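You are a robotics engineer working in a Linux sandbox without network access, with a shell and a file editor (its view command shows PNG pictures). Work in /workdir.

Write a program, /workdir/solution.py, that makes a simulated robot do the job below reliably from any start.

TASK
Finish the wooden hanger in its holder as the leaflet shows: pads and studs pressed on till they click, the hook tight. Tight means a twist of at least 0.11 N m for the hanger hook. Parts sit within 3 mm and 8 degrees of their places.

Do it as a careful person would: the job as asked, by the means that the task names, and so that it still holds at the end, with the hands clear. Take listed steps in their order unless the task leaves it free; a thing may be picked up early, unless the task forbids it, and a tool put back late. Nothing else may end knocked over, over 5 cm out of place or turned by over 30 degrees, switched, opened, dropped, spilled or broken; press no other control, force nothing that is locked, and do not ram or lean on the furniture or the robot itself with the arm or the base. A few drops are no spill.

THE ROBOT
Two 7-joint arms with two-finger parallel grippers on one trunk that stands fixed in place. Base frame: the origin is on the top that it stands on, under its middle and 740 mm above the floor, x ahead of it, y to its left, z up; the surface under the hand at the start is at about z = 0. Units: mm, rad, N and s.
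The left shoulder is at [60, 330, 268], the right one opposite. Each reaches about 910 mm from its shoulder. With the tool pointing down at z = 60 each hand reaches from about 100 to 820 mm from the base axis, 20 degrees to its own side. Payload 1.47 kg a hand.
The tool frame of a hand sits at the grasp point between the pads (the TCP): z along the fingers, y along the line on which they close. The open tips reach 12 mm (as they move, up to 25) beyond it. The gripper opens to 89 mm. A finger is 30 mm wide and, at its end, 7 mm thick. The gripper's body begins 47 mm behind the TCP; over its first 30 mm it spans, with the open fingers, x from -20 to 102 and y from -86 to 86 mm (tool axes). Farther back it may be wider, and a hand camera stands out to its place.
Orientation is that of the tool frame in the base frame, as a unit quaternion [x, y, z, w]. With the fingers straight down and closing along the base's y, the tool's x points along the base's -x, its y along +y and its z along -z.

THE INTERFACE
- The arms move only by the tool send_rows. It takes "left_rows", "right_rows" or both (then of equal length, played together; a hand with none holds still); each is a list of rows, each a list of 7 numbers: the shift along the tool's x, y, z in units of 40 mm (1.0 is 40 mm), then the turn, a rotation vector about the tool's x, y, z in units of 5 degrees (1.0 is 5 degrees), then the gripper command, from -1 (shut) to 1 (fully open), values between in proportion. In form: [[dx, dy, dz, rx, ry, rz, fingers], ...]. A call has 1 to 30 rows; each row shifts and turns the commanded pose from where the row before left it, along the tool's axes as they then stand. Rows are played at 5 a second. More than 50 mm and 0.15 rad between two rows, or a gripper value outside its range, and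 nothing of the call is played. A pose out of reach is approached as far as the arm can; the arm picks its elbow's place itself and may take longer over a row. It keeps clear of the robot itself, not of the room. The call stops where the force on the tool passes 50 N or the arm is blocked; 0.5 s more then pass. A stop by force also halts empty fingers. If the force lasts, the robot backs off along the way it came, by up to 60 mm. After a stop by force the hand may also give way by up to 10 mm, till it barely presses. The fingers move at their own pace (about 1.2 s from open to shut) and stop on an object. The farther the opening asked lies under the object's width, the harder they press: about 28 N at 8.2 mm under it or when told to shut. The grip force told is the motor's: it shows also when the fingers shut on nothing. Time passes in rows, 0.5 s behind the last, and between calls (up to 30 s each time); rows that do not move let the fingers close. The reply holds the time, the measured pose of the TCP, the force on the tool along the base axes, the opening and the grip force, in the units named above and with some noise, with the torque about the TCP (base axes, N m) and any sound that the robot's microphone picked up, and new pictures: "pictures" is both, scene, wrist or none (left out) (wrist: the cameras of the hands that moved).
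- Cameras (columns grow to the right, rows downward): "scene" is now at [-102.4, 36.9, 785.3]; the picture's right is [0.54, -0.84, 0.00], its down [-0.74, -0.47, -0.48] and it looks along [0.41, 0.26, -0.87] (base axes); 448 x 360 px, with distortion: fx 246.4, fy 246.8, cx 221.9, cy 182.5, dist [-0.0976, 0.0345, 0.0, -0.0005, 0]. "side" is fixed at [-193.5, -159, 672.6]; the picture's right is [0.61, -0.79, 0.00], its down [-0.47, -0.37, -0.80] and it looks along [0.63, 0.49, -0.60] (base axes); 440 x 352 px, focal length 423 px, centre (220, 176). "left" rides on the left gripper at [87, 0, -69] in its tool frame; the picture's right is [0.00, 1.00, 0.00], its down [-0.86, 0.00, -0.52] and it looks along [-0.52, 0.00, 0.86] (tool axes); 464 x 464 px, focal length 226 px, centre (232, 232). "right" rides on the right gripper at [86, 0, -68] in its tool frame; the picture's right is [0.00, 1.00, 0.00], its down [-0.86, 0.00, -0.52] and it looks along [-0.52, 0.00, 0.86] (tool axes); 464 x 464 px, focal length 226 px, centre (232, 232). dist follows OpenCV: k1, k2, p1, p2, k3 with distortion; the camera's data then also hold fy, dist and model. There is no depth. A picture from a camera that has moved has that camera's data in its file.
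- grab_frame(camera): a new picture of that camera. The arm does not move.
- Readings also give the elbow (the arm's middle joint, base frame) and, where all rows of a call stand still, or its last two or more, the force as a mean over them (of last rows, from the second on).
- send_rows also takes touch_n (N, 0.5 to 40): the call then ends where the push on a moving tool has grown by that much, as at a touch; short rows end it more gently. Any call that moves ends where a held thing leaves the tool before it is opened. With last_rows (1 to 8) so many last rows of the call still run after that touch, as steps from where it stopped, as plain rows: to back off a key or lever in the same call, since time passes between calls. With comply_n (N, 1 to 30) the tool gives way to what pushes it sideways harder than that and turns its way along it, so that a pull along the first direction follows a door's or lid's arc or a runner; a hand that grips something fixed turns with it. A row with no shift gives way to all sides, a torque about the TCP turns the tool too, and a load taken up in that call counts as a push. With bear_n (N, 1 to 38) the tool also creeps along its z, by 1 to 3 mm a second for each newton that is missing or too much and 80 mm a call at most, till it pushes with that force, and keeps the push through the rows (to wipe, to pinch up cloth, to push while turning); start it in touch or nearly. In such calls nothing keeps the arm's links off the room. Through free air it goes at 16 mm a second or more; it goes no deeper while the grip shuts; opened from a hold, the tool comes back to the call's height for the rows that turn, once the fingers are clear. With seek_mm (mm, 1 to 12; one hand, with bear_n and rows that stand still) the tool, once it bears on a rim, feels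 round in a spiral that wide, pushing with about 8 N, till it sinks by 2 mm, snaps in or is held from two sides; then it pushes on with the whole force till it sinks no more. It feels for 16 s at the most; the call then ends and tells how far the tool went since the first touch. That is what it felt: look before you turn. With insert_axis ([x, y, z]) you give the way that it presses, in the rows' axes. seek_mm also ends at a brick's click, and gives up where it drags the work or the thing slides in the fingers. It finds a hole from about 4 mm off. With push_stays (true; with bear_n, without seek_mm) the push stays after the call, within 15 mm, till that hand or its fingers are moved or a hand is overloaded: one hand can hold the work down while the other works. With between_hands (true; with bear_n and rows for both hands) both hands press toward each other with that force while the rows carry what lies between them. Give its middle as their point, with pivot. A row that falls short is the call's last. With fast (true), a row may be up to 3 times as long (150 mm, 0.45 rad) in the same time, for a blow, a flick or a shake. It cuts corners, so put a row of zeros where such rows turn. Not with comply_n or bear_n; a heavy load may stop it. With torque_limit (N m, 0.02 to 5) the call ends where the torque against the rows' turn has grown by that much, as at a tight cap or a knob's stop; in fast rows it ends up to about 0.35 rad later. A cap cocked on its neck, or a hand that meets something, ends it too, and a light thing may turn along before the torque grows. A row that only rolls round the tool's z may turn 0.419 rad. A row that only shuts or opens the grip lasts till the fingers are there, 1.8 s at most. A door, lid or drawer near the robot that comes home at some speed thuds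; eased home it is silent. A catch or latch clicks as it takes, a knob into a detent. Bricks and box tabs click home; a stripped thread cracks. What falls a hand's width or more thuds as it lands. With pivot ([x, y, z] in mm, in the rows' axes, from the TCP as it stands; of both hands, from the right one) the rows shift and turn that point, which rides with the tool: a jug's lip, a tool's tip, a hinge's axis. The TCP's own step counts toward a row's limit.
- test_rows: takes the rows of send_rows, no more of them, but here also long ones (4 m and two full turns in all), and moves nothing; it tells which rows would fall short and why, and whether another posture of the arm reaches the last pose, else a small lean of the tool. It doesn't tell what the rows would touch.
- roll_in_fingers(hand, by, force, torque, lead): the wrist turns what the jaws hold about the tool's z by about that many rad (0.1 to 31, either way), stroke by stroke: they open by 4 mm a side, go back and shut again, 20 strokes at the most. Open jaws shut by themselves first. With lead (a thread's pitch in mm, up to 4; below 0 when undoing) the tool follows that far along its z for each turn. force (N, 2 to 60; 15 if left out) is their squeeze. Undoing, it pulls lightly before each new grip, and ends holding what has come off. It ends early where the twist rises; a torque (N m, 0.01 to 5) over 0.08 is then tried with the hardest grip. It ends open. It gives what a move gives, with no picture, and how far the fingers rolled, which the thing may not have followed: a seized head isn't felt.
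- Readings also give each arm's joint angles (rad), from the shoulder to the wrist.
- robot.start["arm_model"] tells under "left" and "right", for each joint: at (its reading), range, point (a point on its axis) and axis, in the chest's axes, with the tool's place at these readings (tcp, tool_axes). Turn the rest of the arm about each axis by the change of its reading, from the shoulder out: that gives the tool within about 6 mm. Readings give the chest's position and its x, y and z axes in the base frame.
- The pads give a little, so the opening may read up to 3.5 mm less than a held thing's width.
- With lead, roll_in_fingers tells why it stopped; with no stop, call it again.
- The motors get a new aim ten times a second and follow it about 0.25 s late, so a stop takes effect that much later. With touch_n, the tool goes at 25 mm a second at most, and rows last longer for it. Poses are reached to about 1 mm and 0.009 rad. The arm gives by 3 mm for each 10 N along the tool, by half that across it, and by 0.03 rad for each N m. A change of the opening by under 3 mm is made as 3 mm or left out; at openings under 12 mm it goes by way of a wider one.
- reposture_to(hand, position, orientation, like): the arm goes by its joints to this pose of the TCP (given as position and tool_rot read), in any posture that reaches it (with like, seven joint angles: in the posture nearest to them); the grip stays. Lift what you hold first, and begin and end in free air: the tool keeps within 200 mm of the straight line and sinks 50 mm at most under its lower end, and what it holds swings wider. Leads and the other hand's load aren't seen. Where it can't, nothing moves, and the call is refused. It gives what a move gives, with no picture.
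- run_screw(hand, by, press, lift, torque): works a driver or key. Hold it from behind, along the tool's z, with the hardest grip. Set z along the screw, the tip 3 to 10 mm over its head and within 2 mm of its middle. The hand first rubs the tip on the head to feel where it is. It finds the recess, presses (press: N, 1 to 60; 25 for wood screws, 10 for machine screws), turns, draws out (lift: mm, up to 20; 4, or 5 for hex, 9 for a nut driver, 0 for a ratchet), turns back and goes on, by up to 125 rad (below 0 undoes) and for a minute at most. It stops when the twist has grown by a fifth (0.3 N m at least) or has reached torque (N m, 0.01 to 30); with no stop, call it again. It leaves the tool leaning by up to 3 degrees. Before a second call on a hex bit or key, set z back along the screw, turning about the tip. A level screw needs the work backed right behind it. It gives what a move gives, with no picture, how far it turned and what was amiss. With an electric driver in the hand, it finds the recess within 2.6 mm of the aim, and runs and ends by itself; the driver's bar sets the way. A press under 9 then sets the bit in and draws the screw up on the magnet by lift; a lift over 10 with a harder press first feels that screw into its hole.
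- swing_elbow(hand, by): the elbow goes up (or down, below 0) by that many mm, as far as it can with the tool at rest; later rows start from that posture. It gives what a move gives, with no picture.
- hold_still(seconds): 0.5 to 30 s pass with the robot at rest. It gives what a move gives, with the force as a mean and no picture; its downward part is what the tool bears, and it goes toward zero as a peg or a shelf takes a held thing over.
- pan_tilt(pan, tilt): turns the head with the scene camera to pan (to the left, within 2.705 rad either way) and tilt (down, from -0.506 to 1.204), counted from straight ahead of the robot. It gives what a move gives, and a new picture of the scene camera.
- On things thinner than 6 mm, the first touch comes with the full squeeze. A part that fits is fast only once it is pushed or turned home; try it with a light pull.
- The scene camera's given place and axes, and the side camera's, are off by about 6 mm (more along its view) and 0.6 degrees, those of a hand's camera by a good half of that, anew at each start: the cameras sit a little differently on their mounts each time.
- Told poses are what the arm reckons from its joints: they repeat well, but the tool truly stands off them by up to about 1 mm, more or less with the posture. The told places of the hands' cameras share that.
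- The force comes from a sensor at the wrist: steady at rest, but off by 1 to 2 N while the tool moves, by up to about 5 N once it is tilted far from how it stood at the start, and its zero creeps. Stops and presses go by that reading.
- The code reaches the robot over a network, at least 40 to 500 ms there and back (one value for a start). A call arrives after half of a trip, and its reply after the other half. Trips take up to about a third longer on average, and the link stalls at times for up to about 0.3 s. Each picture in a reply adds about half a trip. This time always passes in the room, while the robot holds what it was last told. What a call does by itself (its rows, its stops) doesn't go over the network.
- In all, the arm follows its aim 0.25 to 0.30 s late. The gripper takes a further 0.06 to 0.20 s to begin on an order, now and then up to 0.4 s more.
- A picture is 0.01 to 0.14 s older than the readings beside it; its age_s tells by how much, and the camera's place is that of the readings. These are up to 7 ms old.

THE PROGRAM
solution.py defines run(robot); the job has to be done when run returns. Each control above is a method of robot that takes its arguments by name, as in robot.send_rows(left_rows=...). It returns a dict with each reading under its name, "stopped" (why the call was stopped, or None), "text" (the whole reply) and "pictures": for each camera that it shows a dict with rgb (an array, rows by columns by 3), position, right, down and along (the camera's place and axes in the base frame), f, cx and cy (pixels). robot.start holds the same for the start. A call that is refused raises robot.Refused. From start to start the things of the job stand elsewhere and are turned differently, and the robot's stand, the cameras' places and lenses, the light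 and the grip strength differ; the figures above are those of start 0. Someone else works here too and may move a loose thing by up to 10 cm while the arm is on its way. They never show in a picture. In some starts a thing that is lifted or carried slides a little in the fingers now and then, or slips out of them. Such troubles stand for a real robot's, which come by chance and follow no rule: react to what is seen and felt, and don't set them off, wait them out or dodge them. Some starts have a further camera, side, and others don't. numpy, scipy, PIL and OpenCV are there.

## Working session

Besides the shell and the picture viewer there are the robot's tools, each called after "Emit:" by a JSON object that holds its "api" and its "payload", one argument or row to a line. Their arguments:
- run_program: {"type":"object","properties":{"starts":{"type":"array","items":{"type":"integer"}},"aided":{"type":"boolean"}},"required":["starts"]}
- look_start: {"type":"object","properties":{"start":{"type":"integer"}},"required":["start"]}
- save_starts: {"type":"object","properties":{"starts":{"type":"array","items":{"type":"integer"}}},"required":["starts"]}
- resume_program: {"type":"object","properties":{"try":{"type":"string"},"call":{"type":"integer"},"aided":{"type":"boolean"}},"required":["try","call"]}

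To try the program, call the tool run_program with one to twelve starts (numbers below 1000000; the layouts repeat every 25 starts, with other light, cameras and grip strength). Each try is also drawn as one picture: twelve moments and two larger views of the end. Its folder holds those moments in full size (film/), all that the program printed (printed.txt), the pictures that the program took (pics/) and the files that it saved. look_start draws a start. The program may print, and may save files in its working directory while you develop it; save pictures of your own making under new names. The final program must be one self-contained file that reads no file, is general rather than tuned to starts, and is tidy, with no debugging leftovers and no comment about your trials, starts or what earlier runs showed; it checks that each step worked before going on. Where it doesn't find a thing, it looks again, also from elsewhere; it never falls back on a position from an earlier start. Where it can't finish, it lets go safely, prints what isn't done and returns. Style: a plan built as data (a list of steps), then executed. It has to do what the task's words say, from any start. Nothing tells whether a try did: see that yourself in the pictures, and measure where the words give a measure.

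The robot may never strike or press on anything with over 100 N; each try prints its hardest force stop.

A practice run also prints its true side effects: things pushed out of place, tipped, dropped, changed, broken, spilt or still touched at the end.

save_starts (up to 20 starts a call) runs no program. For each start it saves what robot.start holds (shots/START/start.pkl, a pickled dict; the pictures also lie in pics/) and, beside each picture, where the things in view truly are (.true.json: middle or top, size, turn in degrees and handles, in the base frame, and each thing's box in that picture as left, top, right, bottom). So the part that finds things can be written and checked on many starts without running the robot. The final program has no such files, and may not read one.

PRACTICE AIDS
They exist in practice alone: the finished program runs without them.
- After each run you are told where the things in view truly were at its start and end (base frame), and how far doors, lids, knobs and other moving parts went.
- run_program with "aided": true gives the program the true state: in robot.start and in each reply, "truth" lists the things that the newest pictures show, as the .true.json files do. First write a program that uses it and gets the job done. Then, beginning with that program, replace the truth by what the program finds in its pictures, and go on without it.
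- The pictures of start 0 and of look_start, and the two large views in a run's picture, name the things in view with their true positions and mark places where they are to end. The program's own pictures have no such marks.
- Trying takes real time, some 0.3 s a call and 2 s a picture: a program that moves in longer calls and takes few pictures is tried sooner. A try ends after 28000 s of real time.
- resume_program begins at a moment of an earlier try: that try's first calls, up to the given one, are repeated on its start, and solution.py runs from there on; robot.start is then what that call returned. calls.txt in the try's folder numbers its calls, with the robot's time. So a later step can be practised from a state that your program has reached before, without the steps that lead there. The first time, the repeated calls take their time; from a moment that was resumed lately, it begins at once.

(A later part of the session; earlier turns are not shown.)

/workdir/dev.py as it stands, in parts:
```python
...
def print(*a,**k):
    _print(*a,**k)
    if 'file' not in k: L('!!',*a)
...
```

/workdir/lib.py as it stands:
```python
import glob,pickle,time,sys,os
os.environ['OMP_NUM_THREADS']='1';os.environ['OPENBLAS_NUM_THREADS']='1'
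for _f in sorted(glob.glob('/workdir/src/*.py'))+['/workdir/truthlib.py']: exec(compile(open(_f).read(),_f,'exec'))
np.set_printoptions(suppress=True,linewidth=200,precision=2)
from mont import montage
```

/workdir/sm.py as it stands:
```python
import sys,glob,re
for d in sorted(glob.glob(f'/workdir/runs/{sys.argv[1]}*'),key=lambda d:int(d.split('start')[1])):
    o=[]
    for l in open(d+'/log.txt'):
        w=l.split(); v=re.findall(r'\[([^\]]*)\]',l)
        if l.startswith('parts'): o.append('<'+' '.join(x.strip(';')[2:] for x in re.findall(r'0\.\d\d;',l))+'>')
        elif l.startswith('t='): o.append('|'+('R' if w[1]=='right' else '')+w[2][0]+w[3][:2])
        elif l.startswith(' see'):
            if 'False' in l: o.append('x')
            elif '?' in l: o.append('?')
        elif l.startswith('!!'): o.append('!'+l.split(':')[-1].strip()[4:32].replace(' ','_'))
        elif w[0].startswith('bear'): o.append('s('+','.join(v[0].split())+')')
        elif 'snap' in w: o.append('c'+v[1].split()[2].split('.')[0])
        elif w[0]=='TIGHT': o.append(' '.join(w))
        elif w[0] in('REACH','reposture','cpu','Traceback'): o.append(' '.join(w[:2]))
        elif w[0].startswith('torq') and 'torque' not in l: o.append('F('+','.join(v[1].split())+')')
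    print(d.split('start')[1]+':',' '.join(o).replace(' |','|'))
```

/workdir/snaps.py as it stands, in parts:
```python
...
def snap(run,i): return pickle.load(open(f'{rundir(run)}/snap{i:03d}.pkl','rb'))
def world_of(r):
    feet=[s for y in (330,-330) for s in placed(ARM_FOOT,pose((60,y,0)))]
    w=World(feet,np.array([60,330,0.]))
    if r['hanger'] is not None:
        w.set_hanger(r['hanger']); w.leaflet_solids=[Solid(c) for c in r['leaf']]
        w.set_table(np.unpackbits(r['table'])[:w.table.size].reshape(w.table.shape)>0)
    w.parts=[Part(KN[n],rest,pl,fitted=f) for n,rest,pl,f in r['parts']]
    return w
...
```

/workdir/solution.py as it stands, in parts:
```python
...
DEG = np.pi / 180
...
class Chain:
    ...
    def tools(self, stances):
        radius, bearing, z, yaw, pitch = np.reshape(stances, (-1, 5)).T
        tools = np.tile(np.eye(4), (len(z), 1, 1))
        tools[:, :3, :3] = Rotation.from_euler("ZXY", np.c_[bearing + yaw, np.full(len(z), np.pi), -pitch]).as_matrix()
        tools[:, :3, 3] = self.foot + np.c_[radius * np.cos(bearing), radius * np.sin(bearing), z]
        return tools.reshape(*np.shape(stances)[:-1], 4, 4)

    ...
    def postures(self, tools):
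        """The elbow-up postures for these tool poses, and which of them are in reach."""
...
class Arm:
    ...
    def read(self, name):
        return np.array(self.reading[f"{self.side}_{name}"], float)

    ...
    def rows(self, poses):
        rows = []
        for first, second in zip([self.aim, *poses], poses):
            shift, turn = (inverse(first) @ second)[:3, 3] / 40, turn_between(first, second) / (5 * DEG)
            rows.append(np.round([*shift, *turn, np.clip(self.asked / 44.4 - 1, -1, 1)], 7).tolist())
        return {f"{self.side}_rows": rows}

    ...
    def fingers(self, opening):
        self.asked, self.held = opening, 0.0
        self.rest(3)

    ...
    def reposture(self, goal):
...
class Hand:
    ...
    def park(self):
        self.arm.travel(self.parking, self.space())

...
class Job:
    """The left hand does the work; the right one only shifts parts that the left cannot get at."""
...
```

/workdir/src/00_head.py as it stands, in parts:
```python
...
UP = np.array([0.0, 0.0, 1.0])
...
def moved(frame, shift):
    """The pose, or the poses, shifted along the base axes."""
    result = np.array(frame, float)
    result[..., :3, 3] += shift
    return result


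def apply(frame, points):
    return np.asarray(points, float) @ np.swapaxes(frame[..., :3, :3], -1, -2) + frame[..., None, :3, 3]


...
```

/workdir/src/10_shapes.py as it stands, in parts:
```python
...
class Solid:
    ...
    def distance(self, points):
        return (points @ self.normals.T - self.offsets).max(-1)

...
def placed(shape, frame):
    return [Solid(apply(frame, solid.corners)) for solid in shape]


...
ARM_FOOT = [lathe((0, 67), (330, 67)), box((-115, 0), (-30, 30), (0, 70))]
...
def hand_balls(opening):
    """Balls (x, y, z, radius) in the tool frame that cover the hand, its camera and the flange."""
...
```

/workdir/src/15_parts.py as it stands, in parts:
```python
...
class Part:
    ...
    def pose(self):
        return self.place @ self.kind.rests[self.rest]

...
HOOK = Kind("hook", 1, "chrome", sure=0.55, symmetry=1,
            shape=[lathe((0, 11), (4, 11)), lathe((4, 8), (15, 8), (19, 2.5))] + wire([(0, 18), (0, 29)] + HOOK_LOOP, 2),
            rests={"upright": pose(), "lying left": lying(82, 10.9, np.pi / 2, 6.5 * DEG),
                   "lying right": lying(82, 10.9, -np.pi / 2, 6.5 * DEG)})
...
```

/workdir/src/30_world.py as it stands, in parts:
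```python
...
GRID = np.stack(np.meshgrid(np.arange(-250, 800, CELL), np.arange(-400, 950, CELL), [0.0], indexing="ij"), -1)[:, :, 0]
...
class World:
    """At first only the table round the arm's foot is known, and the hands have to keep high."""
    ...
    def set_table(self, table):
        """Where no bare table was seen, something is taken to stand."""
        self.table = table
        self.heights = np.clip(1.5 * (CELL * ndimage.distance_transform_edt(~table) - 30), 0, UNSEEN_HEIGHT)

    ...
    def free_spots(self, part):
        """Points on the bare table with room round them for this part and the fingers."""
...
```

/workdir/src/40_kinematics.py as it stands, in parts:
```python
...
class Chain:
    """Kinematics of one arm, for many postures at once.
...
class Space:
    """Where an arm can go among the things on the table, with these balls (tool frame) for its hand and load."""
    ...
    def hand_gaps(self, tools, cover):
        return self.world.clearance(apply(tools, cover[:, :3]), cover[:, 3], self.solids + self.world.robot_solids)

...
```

```bash
cd /workdir && python3 sm.py 018 | sed 's/\(!lear_way_for_the_arm \)\{3,\}/NOWAYxN /g'; grep -n -A100 'SHIFT hook\|TURN hook' runs/018_start6/log.txt | cut -c1-150 | head -70
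```

```text
6: <95 94 87 90 89 78>|Sst !part_slipped_out_of_the_fing x|Sst|Tst|Fst s(0.1,1.7,1.3) c16|Tst|Fst c16|Fpa s(3.2,-0.2,-0.1) c23|Fpa s(-2.3,-0.1,2.1) c25|Fsi s(0.1,1.2,-0.8)|Sho|Tho|Fho !part_slipped_out_of_the_fing|Sho !part_slipped_out_of_the_fing|Sho|Tho|Sho|Sho|Sho|Sho|Sho|Sho !d_not_screw_the_hook_tight reposture left !w_the_hook_tight cpu 112
7: <94 93 86 93 91 80>|Sst !part_slipped_out_of_the_fing|Sst|Tst|Fst c28|Sst|Tst !part_slipped_out_of_the_fing|Sst|Tst !part_slipped_out_of_the_fing x|Tst|Fst s(0.3,0.6,-0.2) c22|Spa|Fpa s(2.9,1.,1.2) c23|Spa|Fpa s(-0.4,0.2,0.7) c29|Fsi s(0.3,2.1,0.6)|Sho !part_slipped_out_of_the_fing|Sho|Tho|Fho TIGHT True 0.2 -1.3 !he_hanger_is_finished. cpu 106
8: <95 94 85 92 92 79>|Sst|Tst x|Fst s(-0.2,0.6,0.8) c23|Sst|Tst|Fst s(-2.5,1.1,1.5) c25|Fpa c21|Fpa s(-0.2,-0.5,1.1) c31|Fsi|Sho|Tho|Fho F(-2.1,-0.2,0.3) TIGHT True 0.23 0.2 reposture left !he_hanger_is_finished. cpu 91
9: reposture right <95 94 84 90 89 85>|Sst|Tst reposture left !lear_way_for_the_arm reposture left|Tst REACH r444b-73z46y-77p29 reposture left|Sst|Tst|Fst !stud_stopped_17.7_mm_above_h ?|Fst c32|Sst reposture left|Tst !part_slipped_out_of_the_fing x|Tst|Fst !part_slipped_out_of_the_fing x|Sst|Tst|Fst c18|Spa|Fpa !part_slipped_out_of_the_fing x x x !pad_is_not_where_it_was|Spa reposture left !lear_way_for_the_arm|Spa reposture left !lear_way_for_the_arm|Spa reposture left !lear_way_for_the_arm|Spa REACH r97b-22z86y-4p38 REACH r97b-22z86y-4p38 REACH r97b-22z86y-4p38|Fpa s(0.5,0.5,0.9) c18 <89 84 83>|Spa|Tpa reposture left !lear_way_for_the_arm reposture left|Tpa reposture left !lear_way_for_the_arm reposture left|Tpa reposture left !lear_way_for_the_arm reposture left|Tpa reposture left !lear_way_for_the_arm reposture left|Tpa reposture left !lear_way_for_the_arm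 reposture left|Tpa reposture left !lear_way_for_the_arm reposture left|Tpa reposture left !lear_way_for_the_arm reposture left|Tpa reposture left !lear_way_for_the_arm reposture left|Tpa reposture left !lear_way_for_the_arm reposture left|Tpa reposture left !lear_way_for_the_arm reposture left|Tpa reposture left !lear_way_for_the_arm !d_not_press_on_the_right_pad !s_on_the_right_pad;_slip_the cpu 157
10: <95 94 83 91 90 74>|RSst reposture right reposture right reposture left reposture left|Tst reposture left ?|Sst|Fst c24|Sst|Tst reposture left|Fst s(-0.1,1.1,1.2) c17|Spa reposture left !lear_way_for_the_arm|Spa reposture left !lear_way_for_the_arm|Spa reposture left !lear_way_for_the_arm|Spa reposture left !lear_way_for_the_arm|Spa reposture left !lear_way_for_the_arm|Spa reposture left !lear_way_for_the_arm|Spa reposture left !lear_way_for_the_arm|Spa reposture left !lear_way_for_the_arm|Spa reposture left !lear_way_for_the_arm|Spa reposture left !lear_way_for_the_arm|Spa reposture left !lear_way_for_the_arm|Spa reposture left !lear_way_for_the_arm !d_not_press_on_the_left_pad !s_on_the_left_pad;_press_on_ cpu 97
20: <95 94 83 92 91 75>|Sst|Tst x x x|Fst s(-0.,-0.2,0.6) c23|Sst|Tst|Fst s(-1.5,-1.1,0.6) c21|Spa|Fpa s(2.3,-0.2,0.6) c30|Spa reposture left !lear_way_for_the_arm|Spa reposture left !lear_way_for_the_arm|Spa REACH r103b40z87y-1p38 REACH r103b40z87y-1p38 REACH r103b40z87y-1p38|Fpa s(-2.,-1.3,0.6) c17|Fsi|Fho s(-0.6,0.7,3.5) TIGHT True 0.22 0.4 !he_hanger_is_finished. cpu 72
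23: <94 94 86 92 91 79>|Sst !part_slipped_out_of_the_fing|Sst|Tst|Fst s(1.7,0.2,1.2) c16|Sst !fingers_met_something_on_the|Sst|Tst|Fst s(0.1,0.3,-0.2) c24|Fpa s(1.8,0.9,2.1) c30|Spa|Fpa s(0.,-1.1,1.5) c23|Ssi|Fsi s(0.9,0.7,-0.9)|Sho !part_slipped_out_of_the_fing x x x !hook_is_not_where_it_was <75>|Sho !part_slipped_out_of_the_fing|Sho|Tho !part_slipped_out_of_the_fing reposture left x|Sho|Tho reposture left|Fho s(0.2,0.5,2.6) TIGHT True 0.22 -0.2 !he_hanger_is_finished. cpu 133
24: <94 93 85 93 93 77>|Tst|Fst s(0.1,0.,-0.4)|Sst reposture left|Tst|Fst c31|Spa|Fpa !part_slipped_out_of_the_fing|Spa|Spa reposture left|Tpa|Tpa|Fpa s(1.4,0.2,2.5) c17|Spa|Fpa c31|Fsi|Sho !hook_does_not_lie_as_it_seem|Sho|Tho|Fho F(0.3,-4.,2.1) F(1.7,1.1,-0.7) TIGHT True 0.24 -0.3 !he_hanger_is_finished. cpu 127
59:t=597.5 left SHIFT hook r374b39z25y5p-0 w 12 30 -> r457b-66z25y81p0 [ 240. -120. -120.]
60- see [45, 46, 47] True hook lying right [361.1 535.3 -91.2] 0.73  ([363.0, 537.0, 7.0], -178.0, 97)
61-    touc5 [348.3 565.3  24.9] F [-0.4 -1.1  0.9] o 30.3  
62- see [48, 49] True hook lying right [ 239.3 -117.4 -120. ] 0.67  ([241.0, -119.0, 7.0], 151.0, 97)
63:t=651.2 left TURN hook r489b-69z26y-51p-63 w 16 38 -> r500b-70z28y-35p34 [ 240. -120.  165.]
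64- see [48, 49, 50] True hook lying right [ 240.  -118.5 -119.1] 0.67  ([241.0, -119.0, 7.0], 151.0, 97)
65- see [51, 52] True hook upright [ 240.9 -120.4  157.6] 0.81  ([241.0, -121.0, 41.0], 158.0, 0)
66-t=698.7 left FIT hook r485b-68z65y-134p-0 w 4 40 -> r398b25z191y-107p-0 [419.7 500.1 -81.6]
67- see [51, 52, 53] True hook upright [ 240.4 -120.8  158.1] 0.82  ([241.0, -121.0, 41.0], 158.0, 0)
68-!! screw the hook tight: the part slipped out of the fingers
69- see [54, 55] True hook lying left [ 273.7 -146.    73.9] 0.7  ([274.0, -147.0, 7.0], 164.0, 97)
70:t=726.7 left SHIFT hook r495b-63z26y-43p-0 w 22 40 -> r507b-73z26y-107p0 [ 170. -155.    0.]
71- see [54, 55, 56] True hook lying left [ 274.  -145.7   73.8] 0.7  ([274.0, -147.0, 7.0], 164.0, 97)
72-!! screw the hook tight: the part slipped out of the fingers
73- see [57, 58] True hook lying left [ 269.5 -134.8   83.9] 0.72  ([269.0, -136.0, 7.0], 174.0, 97)
74:t=752.5 left SHIFT hook r479b-64z26y148p-0 w 22 40 -> r507b-73z26y73p-0 [ 170. -155.    0.]
75- see [57, 58, 59] True hook lying left [ 269.1 -135.4   84.2] 0.67  ([269.0, -136.0, 7.0], 174.0, 97)
76- see [60, 61] True hook lying left [ 168.2 -152.5    0.2] 0.72  ([170.0, -155.0, 7.0], 89.0, 97)
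77:t=799.2 left TURN hook r497b-76z26y76p-63 w 16 38 -> r502b-75z28y75p34 [ 170. -155.   90.]
78- see [60, 61, 62] True hook lying left [ 168.5 -153.5    0.8] 0.71  ([170.0, -155.0, 7.0], 89.0, 97)
79- see [63, 64] True hook upright [ 170.8 -155.2   99.8] 0.86  ([172.0, -155.0, 41.0], 98.0, 0)
80:t=841.9 left SHIFT hook r498b-77z70y-3p-0 w 4 22 -> r497b-77z70y2p-0 [ 170. -155.  105.]
81- see [63, 64, 65] True hook upright [ 171.2 -155.1   99.3] 0.87  ([172.0, -155.0, 41.0], 98.0, 0)
82- see [66, 67] True hook upright [ 169.2 -155.3  106.8] 0.85  ([170.0, -155.0, 41.0], 105.0, 0)
83:t=881.8 left SHIFT hook r498b-77z70y4p-0 w 4 22 -> r497b-77z70y2p-0 [ 170. -155.  105.]
84- see [66, 67, 68] True hook upright [ 169.5 -155.2  106.1] 0.87  ([170.0, -155.0, 41.0], 105.0, 0)
85- see [69, 70] True hook upright [ 170.3 -155.2  107.3] 0.85  ([171.0, -155.0, 41.0], 105.0, 0)
86:t=920.7 left SHIFT hook r498b-77z70y5p-0 w 4 22 -> r497b-77z70y2p-0 [ 170. -155.  105.]
87- see [69, 70, 71] True hook upright [ 170.3 -155.3  106.3] 0.86  ([171.0, -155.0, 41.0], 105.0, 0)
88- see [72, 73] True hook upright [ 169.4 -154.8  107.3] 0.85  ([170.0, -155.0, 41.0], 105.0, 0)
89:t=959.6 left SHIFT hook r497b-77z70y5p-0 w 4 22 -> r497b-77z70y2p-0 [ 170. -155.  105.]
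90- see [72, 73, 74] True hook upright [ 169.7 -154.8  107. ] 0.86  ([170.0, -155.0, 41.0], 105.0, 0)
91- see [75, 76] True hook upright [ 169.6 -155.   107.6] 0.84  ([170.0, -155.0, 41.0], 105.0, 0)
92:t=999.2 left SHIFT hook r497b-77z70y5p-0 w 4 22 -> r497b-77z70y2p-0 [ 170. -155.  105.]
93- see [75, 76, 77] True hook upright [ 169.7 -154.8  106.6] 0.86  ([170.0, -155.0, 41.0], 105.0, 0)
94- see [78, 79] True hook upright [ 170.5 -155.1  107.4] 0.84  ([171.0, -155.0, 41.0], 105.0, 0)
95:t=1039.2 left SHIFT hook r498b-77z70y5p-0 w 4 22 -> r497b-77z70y2p-0 [ 170. -155.  105.]
96- see [78, 79, 80] True hook upright [ 170.5 -155.2  106. ] 0.86  ([171.0, -155.0, 41.0], 105.0, 0)
97-!! Stopped: could not screw the hook tight
98-  reposture left True r300b80z400y0p-0
99-!! Not done: screw the hook tight
100-cpu 112
```

```bash
cd /workdir && grep -B3 'no clear way\|REACH' runs/018_start9/log.txt | grep -v '^ see\|^--' | cut -c1-140 | head -36; grep -B3 'no clear way\|REACH' runs/018_start10/log.txt | grep  '^t=' | cut -c1-140 | head -12; grep -B3 'no clear way\|REACH' runs/018_start20/log.txt | grep -v '^ see\|^--' | cut -c1-140 | head -36
```

```text
t=166.7 left TURN stud r462b-70z27y-63p-60 w 16 38 -> r448b-73z32y-62p29 [ 205.  -85. -135.]
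  reposture left True r300b-73z400y-62p-0
!! press on the left stud: no clear way for the arm
t=228.9 left TURN stud r465b-70z27y-79p-60 w 16 30 -> r444b-73z32y-77p29 [ 205.  -85. -150.]
   REACH r444b-73z46y-77p29 [ 0.4  0.7  1.2  2.1 -1.1  1.4 -0.4]
t=898.4 left SHIFT pad r98b-21z32y5p38 w 51 69 -> r288b-28z32y-7p38 [310. 195.  75.]
  reposture left True r300b-21z400y5p0
!! press on the left pad: no clear way for the arm
t=907.3 left SHIFT pad r96b-21z32y5p30 w 51 69 -> r286b-28z32y-7p30 [310. 195.  75.]
  reposture left True r300b-21z400y5p-0
!! press on the left pad: no clear way for the arm
t=912.0 left SHIFT pad r98b-21z32y14p38 w 47 65 -> r288b-28z32y3p38 [310. 195.  75.]
  reposture left True r300b-21z400y14p-0
!! press on the left pad: no clear way for the arm
t=916.9 left SHIFT pad r97b-21z31y-5p38 w 54 72 -> r287b-28z31y-2p38 [310. 195.  90.]
   REACH r97b-22z86y-4p38 [ 0.4 -0.2 -0.   3.  -0.   1.  -0. ]
   REACH r97b-22z86y-4p38 [ 0.4 -0.2 -0.   3.  -0.   1.  -0. ]
   REACH r97b-22z86y-4p38 [ 0.4 -0.2 -0.   3.  -0.   1.  -0. ]
t=1134.9 left TURN pad r458b-75z26y-61p-60 w 42 64 -> r443b-72z30y-63p30 [205. -85. -45.]
  reposture left True r300b-72z400y-63p-0
!! press on the right pad: no clear way for the arm
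t=1198.5 left TURN pad r459b-74z26y-61p-60 w 42 56 -> r443b-72z30y-63p30 [205. -85. -45.]
  reposture left True r300b-72z400y-63p-0
!! press on the right pad: no clear way for the arm
t=1253.9 left TURN pad r460b-74z26y-61p-60 w 42 64 -> r443b-72z30y-63p30 [205. -85. -45.]
  reposture left True r300b-72z400y-63p-0
!! press on the right pad: no clear way for the arm
t=1309.1 left TURN pad r461b-74z26y-60p-60 w 42 56 -> r443b-72z30y-63p30 [205. -85. -45.]
  reposture left True r300b-72z400y-63p-0
!! press on the right pad: no clear way for the arm
t=1363.7 left TURN pad r462b-74z26y-60p-60 w 42 64 -> r443b-72z30y-63p30 [205. -85. -45.]
  reposture left True r300b-72z400y-63p-0
!! press on the right pad: no clear way for the arm
t=1417.5 left TURN pad r463b-74z26y-59p-60 w 42 56 -> r443b-72z30y-63p30 [205. -85. -45.]
  reposture left True r300b-72z400y-63p-0
!! press on the right pad: no clear way for the arm
t=549.4 left SHIFT pad r113b40z32y-106p-45 w 47 55 -> r281b-29z32y64p-45 [ 310.  195. -135.]
t=559.0 left SHIFT pad r113b39z32y-105p-38 w 47 55 -> r302b-19z32y-96p-38 [345. 230.  75.]
t=564.0 left SHIFT pad r113b39z32y75p38 w 47 55 -> r273b-22z32y12p38 [310. 230.   0.]
t=572.2 left SHIFT pad r113b39z32y65p38 w 51 59 -> r301b-19z32y104p38 [345. 230. 105.]
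t=577.0 left SHIFT pad r113b39z32y-115p-38 w 51 59 -> r302b-19z32y-91p-38 [345. 230.  90.]
t=585.4 left SHIFT pad r113b40z32y-106p-45 w 47 55 -> r281b-29z32y64p-45 [ 310.  195. -135.]
t=590.8 left SHIFT pad r114b38z31y-125p-38 w 54 62 -> r302b-19z31y-101p-38 [345. 230.  90.]
t=596.2 left SHIFT pad r113b39z32y-105p-38 w 47 55 -> r302b-19z32y-96p-38 [345. 230.  75.]
t=601.6 left SHIFT pad r114b38z31y55p38 w 54 62 -> r272b-22z31y7p38 [310. 230.  15.]
t=609.7 left SHIFT pad r113b39z32y75p38 w 47 55 -> r273b-22z32y12p38 [310. 230.   0.]
t=615.1 left SHIFT pad r113b38z31y56p30 w 54 62 -> r269b-21z31y81p30 [310. 230.  90.]
t=620.5 left SHIFT pad r113b39z32y65p38 w 51 59 -> r301b-19z32y104p38 [345. 230. 105.]
t=604.4 left SHIFT pad r102b40z33y-10p38 w 42 60 -> r263b56z33y-11p38 [205. 545. 135.]
  reposture left True r300b40z400y-10p-0
!! press on the right pad: no clear way for the arm
t=616.0 left SHIFT pad r100b40z33y-11p30 w 42 60 -> r283b40z33y-10p30 [275. 510. 120.]
  reposture left True r300b40z400y-11p-0
!! press on the right pad: no clear way for the arm
t=622.3 left SHIFT pad r101b40z32y-1p38 w 47 65 -> r263b56z32y-16p38 [205. 545. 120.]
   REACH r103b40z87y-1p38 [-0.7 -0.2  0.1  3.   0.   1.1 -0. ]
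   REACH r103b40z87y-1p38 [-0.7 -0.2  0.1  3.   0.   1.1 -0. ]
   REACH r103b40z87y-1p38 [-0.7 -0.2  0.1  3.   0.   1.1 -0. ]
```

```bash
cd /workdir && ls runs/018_start10 | grep -v snap; tail -32 runs/018_start10/calls.txt | cut -c1-200; cat > t.py <<'E'
from snaps import *
st=pickle.load(open('shots/10/start.pkl','rb'))
c=Chain(st['arm_model']['left'],pose(st['chest position']))
print(c.low,c.high); print(c.points); print(c.axes); print(c.rest)
r=snap('018_start10',30); print(r['text'][:1500])
E
python3 t.py
```

```text
calls.txt
film
film.png
log.txt
pics
printed.txt
solution.py
324 599.2 s test_rows
325 600.4 s send_rows
326 601.6 s reposture_to
327 601.7 s test_rows
328 604.5 s send_rows
329 604.6 s test_rows
330 604.7 s test_rows
331 605.7 s send_rows
332 609.7 s reposture_to
333 609.8 s test_rows
334 612.7 s send_rows
335 612.8 s test_rows
336 612.9 s test_rows
337 613.9 s send_rows
338 615.1 s reposture_to
339 615.2 s test_rows
340 618.2 s send_rows
341 618.3 s test_rows
342 618.4 s test_rows
343 619.4 s send_rows
344 620.5 s reposture_to
345 620.7 s test_rows
346 623.2 s send_rows
347 623.3 s test_rows
348 623.4 s test_rows
349 624.4 s send_rows
350 625.4 s reposture_to
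351 625.5 s test_rows
352 625.8 s test_rows
353 626.8 s send_rows
354 626.9 s test_rows
355 630.5 s send_rows
[-3.05 -2.02 -3.05 -0.05 -3.05 -1.66 -3.05] [3.05 2.06 3.05 3.16 3.05 3.11 3.05]
[[ 60.1 329.9 268.1]
 [ 60.1 329.9 268.1]
 [ 60.7 252.7 550.8]
 [ 61.6 303.3 564.6]
 [ 67.4 654.4 561.5]
 [ 67.4 654.4 561.5]
 [ 68.5 730.3 464.5]]
[[ 0.    0.   -1.  ]
 [-1.   -0.01  0.  ]
 [-0.    0.26 -0.96]
 [-1.    0.02  0.01]
 [-0.01 -0.97  0.23]
 [-1.    0.02  0.  ]
 [ 0.    0.    1.  ]]
[-1.58 -0.27  0.03  2.07  0.01  1.34  1.59]
time_s: 470.6
left_position: [484.3, 55.8, 112.3]
left_tool_rot: [0.495, 0.858, -0.065, 0.115]
left_wrist_force: [0.6, -0.1, 0.4]
left_mean force: [0.52, -0.1, 0.34]
left_ft_torque: [0.03, 0.1, -0.01]
left_opening: 36.0
left_grasp_force: 0.0
left_joint angles: [-1.768, -0.236, 2.313, 2.271, 0.586, 0.541, 2.194]
left_elbow: [118.0, 237.0, 544.9]
right_position: [341.7, -433.0, 330.1]
right_tool_rot: [0.707, 0.708, -0.001, -0.001]
right_wrist_force: [0.0, -0.2, 0.4]
right_mean force: [0.05, -0.14, 0.53]
right_ft_torque: [0.03, -0.01, 0.01]
right_opening: 48.4
right_grasp_force: 0.1
right_joint angles: [-0.291, -0.609, -0.042, 2.292, -0.024, 1.463, -1.895]
right_elbow: [-60.2, -296.0, 538.3]
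left joints allow a turn about the tool's z of: [5.411, -1.222]
chest position: [0.1, -0.1, 268.1]
chest axes: [[1.0, 0.0, 0.0], [0.0, 1.0, 0.0], [0.0, 0.0, 1.0]]
head pan, tilt: [0.963, 0.934]
```

```bash
cd /workdir && cat > e8.py <<'E'

import pickle,re
np.set_printoptions(suppress=True,linewidth=220,precision=2)
def run(robot):
    job=Job(robot); job.helper.park(); arm=job.worker.arm; c=arm.chain; out=[]
    log=open('log.txt','w')
    for opening in (55,):
      arm.fingers(opening)
      for yaw in (0,30,55,75,105,125,150,-75,-105):
        g=c.tools(np.array([300,0.6,400,yaw*DEG,0])); t=arm.reading['time_s']; a0=arm.read('joint angles'); ok=arm.reposture(g)
        print('rep',ok,round(arm.reading['time_s']-t,1),a0,arm.read('joint angles'),c.postures(g[None])[0][0],file=log)
        for pitch in (0,15,30,38,-15,-30,-38,-45,-58):
            if pitch*np.cos(yaw*DEG)<-1: continue
            for z in (32,87):
                S=[[280,0.6,zz,yaw*DEG,pitch*DEG*k] for zz,k in ((300,.5),(200,1),(z,1))]+[[r,0.6,z,yaw*DEG,pitch*DEG] for r in (240,220,200,185,170,160,150,*range(145,50,-5))]
                r=robot.test_rows(**arm.rows(list(c.tools(np.array(S)))))
                out.append((opening,yaw,pitch,z,np.array(S)[:,0],{k:v for k,v in r.items() if k!='pictures'}))
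    pickle.dump(out,open('out.pkl','wb'))
E
cat src/*.py e8.py > solution.py
```

```text
(no output)
```

Emit:
{"api": "run_program", "payload": {
  "starts": [10],
  "aided": true
}}

```text
start 10: the program ran to its end; ended at 35 s after 101 calls; force stops 0; side effects: none; picture: runs/019_start10/film.png
truly, at the start (base frame, mm): size ring middle [35.0, 553.0, 8.0], turned -137.0 degrees; shoulder pad middle [5.0, 470.0, 15.0], turned -92.0 degrees; strap stud middle [219.0, 350.0, 8.0], turned 42.0 degrees; shoulder pad middle [150.0, 399.0, 15.0], turned -57.0 degrees; strap stud middle [219.0, 202.0, 8.0], turned -154.0 degrees; hanger hook middle [100.0, 625.0, 2.0], turned 1.0 degrees; small blue t-shirt middle [388.0, -74.0, 24.0], its own corners (two of the hem, then the upper outer ends) [[365.0, -57.0, 2.0], [314.0, -25.0, 3.0], [331.0, -11.0, 4.0], [453.0, -103.0, 1.0]], the middle of its top edge [364.0, 43.0, 2.0], 26% lying open; small wooden hanger middle [245.0, 435.0, 75.0], turned -76.0 degrees
truly, at the end (base frame, mm): size ring middle [35.0, 553.0, 8.0], turned -137.0 degrees; shoulder pad middle [5.0, 470.0, 15.0], turned -92.0 degrees; strap stud middle [219.0, 350.0, 8.0], turned 42.0 degrees; shoulder pad middle [150.0, 399.0, 15.0], turned -57.0 degrees; strap stud middle [219.0, 202.0, 8.0], turned -154.0 degrees; hanger hook middle [100.0, 625.0, 2.0], turned 1.0 degrees; folded orange t-shirt middle [447.0, -412.0, 30.0], turned -74.0 degrees; folded white t-shirt middle [455.0, -417.0, 10.0], turned -77.0 degrees; hanger leaflet middle [452.0, 466.0, 133.0], turned -75.0 degrees; small wooden hanger middle [245.0, 435.0, 75.0], turned -76.0 degrees; cedar block middle [303.0, -670.0, 9.0], turned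 -84.0 degrees; wool soap middle [197.0, -698.0, 10.0], turned -70.0 degrees
```

```bash
cd /workdir; cat runs/019_start10/log.txt; python3 - <<'E'
import pickle
O=pickle.load(open('runs/019_start10/out.pkl','rb'))
print(O[0][5].keys())
for k in (0,6,40): print(O[k][:4],O[k][5]['text'][:900],'\n')
E
```

```text
rep True 2.6 [-1.58 -0.27  0.02  2.07  0.01  1.34  1.59] [-0.61 -0.56  0.01  2.06  0.    1.65 -0.01] [-0.6  -0.56 -0.    2.06 -0.    1.65  0.  ]
rep True 2.1 [-0.61 -0.56  0.01  2.06  0.    1.65 -0.01] [-0.6  -0.56  0.    2.06  0.    1.65  0.52] [-0.6  -0.56 -0.    2.06 -0.    1.65  0.52]
rep True 2.0 [-0.6  -0.56  0.    2.06  0.    1.65  0.52] [-0.6  -0.56  0.    2.06  0.    1.65  0.96] [-0.6  -0.56 -0.    2.06 -0.    1.65  0.96]
rep True 2.0 [-0.6  -0.56  0.    2.06  0.    1.65  0.96] [-0.62 -0.56  0.01  2.06  0.01  1.65  1.3 ] [-0.6  -0.56 -0.    2.06 -0.    1.65  1.31]
rep True 2.1 [-0.62 -0.56  0.01  2.06  0.01  1.65  1.3 ] [-0.6  -0.56  0.    2.06  0.    1.65  1.83] [-0.6  -0.56  0.    2.06  0.    1.65  1.83]
rep True 2.3 [-0.6  -0.56  0.    2.06  0.    1.65  1.83] [-0.62 -0.56  0.01  2.06  0.01  1.65  2.18] [-0.6  -0.56  0.    2.06  0.    1.65  2.18]
rep True 2.4 [-0.62 -0.56  0.01  2.06  0.01  1.65  2.18] [-0.63 -0.56  0.02  2.06  0.01  1.65  2.61] [-0.6  -0.56  0.    2.06  0.    1.65  2.62]
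rep True 6.2 [-0.63 -0.56  0.02  2.06  0.01  1.65  2.61] [-0.59 -0.56 -0.01  2.06 -0.01  1.65 -1.3 ] [-0.6  -0.56  0.    2.06 -0.    1.65 -1.31]
rep True 2.1 [-0.59 -0.56 -0.01  2.06 -0.01  1.65 -1.3 ] [-0.58 -0.56 -0.01  2.06 -0.01  1.65 -1.83] [-0.6  -0.56 -0.    2.06 -0.    1.65 -1.83]
dict_keys(['stopped', 'text', 'left hand would fall short', 'truth'])
(55, 0, 0, 32) left hand would fall short: row 8, 9, 10, 11, 12, 13, 14, 15, 16, 17, 18, 19, 20, 21, 22, 23, 24, 25, 26, 27, 28, 29 (row 8: joint 4 at its end (1 is at the shoulder); short by 6.0 mm and 0.0 rad; no clear posture reaches the last pose from here) 

(55, 0, 38, 32) left hand would fall short: row 22, 23, 24, 25, 26, 27, 28, 29 (row 22: the arm would meet the robot's body; short by 6.0 mm and 0.0 rad; no clear posture reaches the last pose from here) 

(55, 105, -45, 32) left hand would fall short: row 15, 16, 17, 18, 19, 20, 21, 22, 23, 24, 25, 26, 27, 28, 29 (row 15: the arm would meet the robot's body; short by 7.0 mm and 0.0 rad; no clear posture reaches the last pose from here) 
```

```bash
cd /workdir && cat > t.py <<'E'
from snaps import *
import re
st=pickle.load(open('shots/10/start.pkl','rb'))
c=Chain(st['arm_model']['left'],pose(st['chest position']))
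w=World(placed(ARM_FOOT,pose(c.foot)),c.foot); w.set_table(np.ones_like(w.table)); w.heights[:]=0
sp=Space(c,w)
O=pickle.load(open('runs/019_start10/out.pkl','rb'))
line={}
for o,yaw,pitch,z,R,r in O:
    m=re.search(r'\(row (\d+): (.*?); short by ([\d.]+) mm and ([\d.]+)',r['text'])
    if not m: print(yaw,pitch,z,r['text'][:100]); continue
    rr=R[int(m[1])-1]+float(m[3])
    rs=np.arange(280,50,-1.); T=c.tools(np.array([[x,0.6,z,yaw*DEG,pitch*DEG] for x in rs])); cov=hand_balls(o)
    hg=sp.hand_gaps(moved(T,60*UP),cov); a,ok=c.postures(T); ok&=a[:,3]<c.high[3]-0.015
    B=apply(c.tools(np.array([rr,0.6,z,yaw*DEG,pitch*DEG])),cov[:,:3]); d=np.linalg.norm((B-c.foot)[:,:2],axis=1)-cov[:,3]
    line.setdefault((yaw,pitch),[]).append(f"z{z}: {rr:.0f} {m[2][-7:] if 'body' in m[2] else m[2][:16]} mine hand {rs[hg>0].min():.0f} q4 {rs[ok].min() if ok.any() else 0:.0f}"+(f" near {d.min():.0f} {cov[d.argmin(),:3].round()}" if z==32 and 'joint' not in m[2] else ''))
for k,v in line.items(): print(k,' | '.join(v))
E
python3 t.py
```

```text
(0, 0) z32: 176 joint 4 at its e mine hand 132 q4 214 | z87: 149 joint 2, 4 at it mine hand 132 q4 198
(0, 15) z32: 109 's body mine hand 106 q4 147 near 70 [-41.   0. -95.] | z87: 99 's body mine hand 106 q4 125
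(0, 30) z32: 95 's body mine hand 86 q4 80 near 75 [-14. -31.  20.] | z87: 102 's body mine hand 86 q4 62
(0, 38) z32: 96 's body mine hand 87 q4 51 near 75 [-14.  31.  20.] | z87: 104 's body mine hand 87 q4 51
(30, 0) z32: 176 joint 4 at its e mine hand 124 q4 214 | z87: 149 joint 2, 4 at it mine hand 124 q4 198
(30, 15) z32: 115 's body mine hand 103 q4 153 near 78 [-41.   0. -95.] | z87: 110 's body mine hand 103 q4 132
(30, 30) z32: 106 's body mine hand 103 q4 88 near 69 [-14. -31.  20.] | z87: 114 's body mine hand 103 q4 69
(30, 38) z32: 106 's body mine hand 105 q4 52 near 68 [-14. -31.  20.] | z87: 115 's body mine hand 105 q4 51
(55, 0) z32: 170 joint 2, 4 at it mine hand 127 q4 214 | z87: 149 joint 2, 4 at it mine hand 127 q4 198
(55, 15) z32: 130 's body mine hand 110 q4 169 near 87 [-13. -40. -58.] | z87: 120 's body mine hand 110 q4 149
(55, 30) z32: 118 's body mine hand 109 q4 109 near 76 [-14. -31.  20.] | z87: 123 's body mine hand 109 q4 89
(55, 38) z32: 118 's body mine hand 110 q4 69 near 75 [-14. -31.  20.] | z87: 124 's body mine hand 110 q4 51
(75, 0) z32: 176 joint 4 at its e mine hand 140 q4 214 | z87: 149 joint 2, 4 at it mine hand 140 q4 198
(75, 15) z32: 149 's body mine hand 131 q4 187 near 83 [  0. -67. -60.] | z87: 136 's body mine hand 131 q4 170
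(75, 30) z32: 128 's body mine hand 120 q4 139 near 74 [  0. -67. -60.] | z87: 124 's body mine hand 120 q4 121
(75, 38) z32: 122 's body mine hand 111 q4 100 near 75 [  0. -67. -60.] | z87: 124 's body mine hand 111 q4 80
(105, 0) z32: 176 joint 4 at its e mine hand 141 q4 214 | z87: 149 joint 2, 4 at it mine hand 141 q4 198
(105, -15) z32: 164 's body mine hand 131 q4 187 near 97 [  0. -67. -60.] | z87: 139 's body mine hand 131 q4 170
(105, -30) z32: 142 's body mine hand 119 q4 139 near 86 [  0. -67. -60.] | z87: 129 's body mine hand 119 q4 121
(105, -38) z32: 137 's body mine hand 111 q4 100 near 87 [  0. -67. -60.] | z87: 124 's body mine hand 111 q4 80
(105, -45) z32: 132 's body mine hand 110 q4 51 near 87 [  0. -67. -60.] | z87: 124 's body mine hand 110 q4 51
(105, -58) z32: 124 's body mine hand 110 q4 243 near 81 [  6. -36.   8.] | z87: 124 's body mine hand 110 q4 51
(125, 0) z32: 192 's body mine hand 126 q4 214 near 132 [  0. -67. -60.] | z87: 149 joint 2, 4, 7 at mine hand 126 q4 198
(125, -15) z32: 141 joint 4, 7 at it mine hand 112 q4 169 | z87: 122 's body mine hand 112 q4 149
(125, -30) z32: 119 's body mine hand 109 q4 109 near 77 [ 14. -31.  20.] | z87: 123 's body mine hand 109 q4 89
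(125, -38) z32: 120 's body mine hand 110 q4 69 near 77 [ 14. -31.  20.] | z87: 124 's body mine hand 110 q4 51
(125, -45) z32: 121 's body mine hand 111 q4 51 near 78 [ 14. -31.  20.] | z87: 124 's body mine hand 111 q4 51
(125, -58) z32: 124 's body mine hand 111 q4 247 near 81 [ 14. -31.  20.] | z87: 124 's body mine hand 111 q4 51
(150, 0) z32: 208 joint 4 at its e mine hand 159 q4 214 | z87: 179 joint 4, 7 at it mine hand 159 q4 198
(150, -15) z32: 142 joint 4, 7 at it mine hand 144 q4 153 | z87: 139 's body mine hand 144 q4 132
(150, -30) z32: 121 's body mine hand 123 q4 88 near 65 [ 94.   0. -84.] | z87: 119 's body mine hand 123 q4 69
(150, -38) z32: 113 's body mine hand 110 q4 52 near 70 [ 94.   0. -84.] | z87: 119 's body mine hand 110 q4 51
(150, -45) z32: 115 's body mine hand 105 q4 51 near 76 [ 14. -31.  20.] | z87: 121 's body mine hand 105 q4 51
(150, -58) z32: 121 's body mine hand 106 q4 0 near 82 [ 14. -31.  20.] | z87: 121 's body mine hand 106 q4 51
(-75, 0) z32: 176 joint 4 at its e mine hand 141 q4 214 | z87: 149 joint 2, 4 at it mine hand 141 q4 198
(-75, 15) z32: 150 's body mine hand 131 q4 187 near 84 [  0.  67. -60.] | z87: 139 's body mine hand 131 q4 170
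(-75, 30) z32: 142 's body mine hand 119 q4 139 near 86 [  0.  67. -60.] | z87: 129 's body mine hand 119 q4 121
(-75, 38) z32: 137 's body mine hand 111 q4 100 near 87 [  0.  67. -60.] | z87: 124 's body mine hand 111 q4 80
(-105, 0) z32: 176 joint 4 at its e mine hand 140 q4 214 | z87: 149 joint 2, 4 at it mine hand 140 q4 198
(-105, -15) z32: 149 's body mine hand 131 q4 187 near 83 [  0.  67. -60.] | z87: 136 's body mine hand 131 q4 170
(-105, -30) z32: 128 's body mine hand 120 q4 139 near 74 [  0.  67. -60.] | z87: 124 's body mine hand 120 q4 121
(-105, -38) z32: 122 's body mine hand 111 q4 100 near 75 [  0.  67. -60.] | z87: 124 's body mine hand 111 q4 80
(-105, -45) z32: 122 's body mine hand 110 q4 51 near 79 [  0.  67. -60.] | z87: 124 's body mine hand 110 q4 51
(-105, -58) z32: 124 's body mine hand 110 q4 243 near 81 [ 6. 36.  8.] | z87: 125 's body mine hand 110 q4 51
```

```bash
cd /workdir && cat > wm.py <<'E'
from snaps import *
def wmap(w,part=None):
    im=np.where(w.table[...,None],(235,215,170),(200-w.heights[...,None])*np.ones(3)).astype('u1')
    for s,col in ((w.robot_solids,(60,60,60)),(w.hanger_solids,(130,70,20)),(w.leaflet_solids,(255,255,255))):
        im[np.min([x.distance(GRID) for x in s],0)<=0.1]=col
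    im=np.ascontiguousarray(cv2.resize(im,None,fx=2,fy=2,interpolation=0))
    P=lambda p:(int((p[1]+400)/2.5),int((p[0]+250)/2.5))
    for p in w.parts: cv2.circle(im,P(p.middle),5,(255,0,0),-1)
    if part:
        for s in w.free_spots(part): cv2.circle(im,P(s),2,(0,120,0),-1)
    return np.ascontiguousarray(im[::-1,::-1])
if __name__=='__main__':
    ims=[]
    for run,i in (('018_start6',46),('018_start9',14),('018_start10',30),('018_start24',14),('018_start7',14),('018_start23',14)):
        w=world_of(snap(run,i)); ims.append(wmap(w,[p for p in w.parts if p.kind is HOOK][0]))
    cv2.imwrite('v/a.png',np.vstack([np.hstack(ims[:3]),np.hstack(ims[3:])])[...,::-1])
E
python3 wm.py
```

```text
(no output)
```

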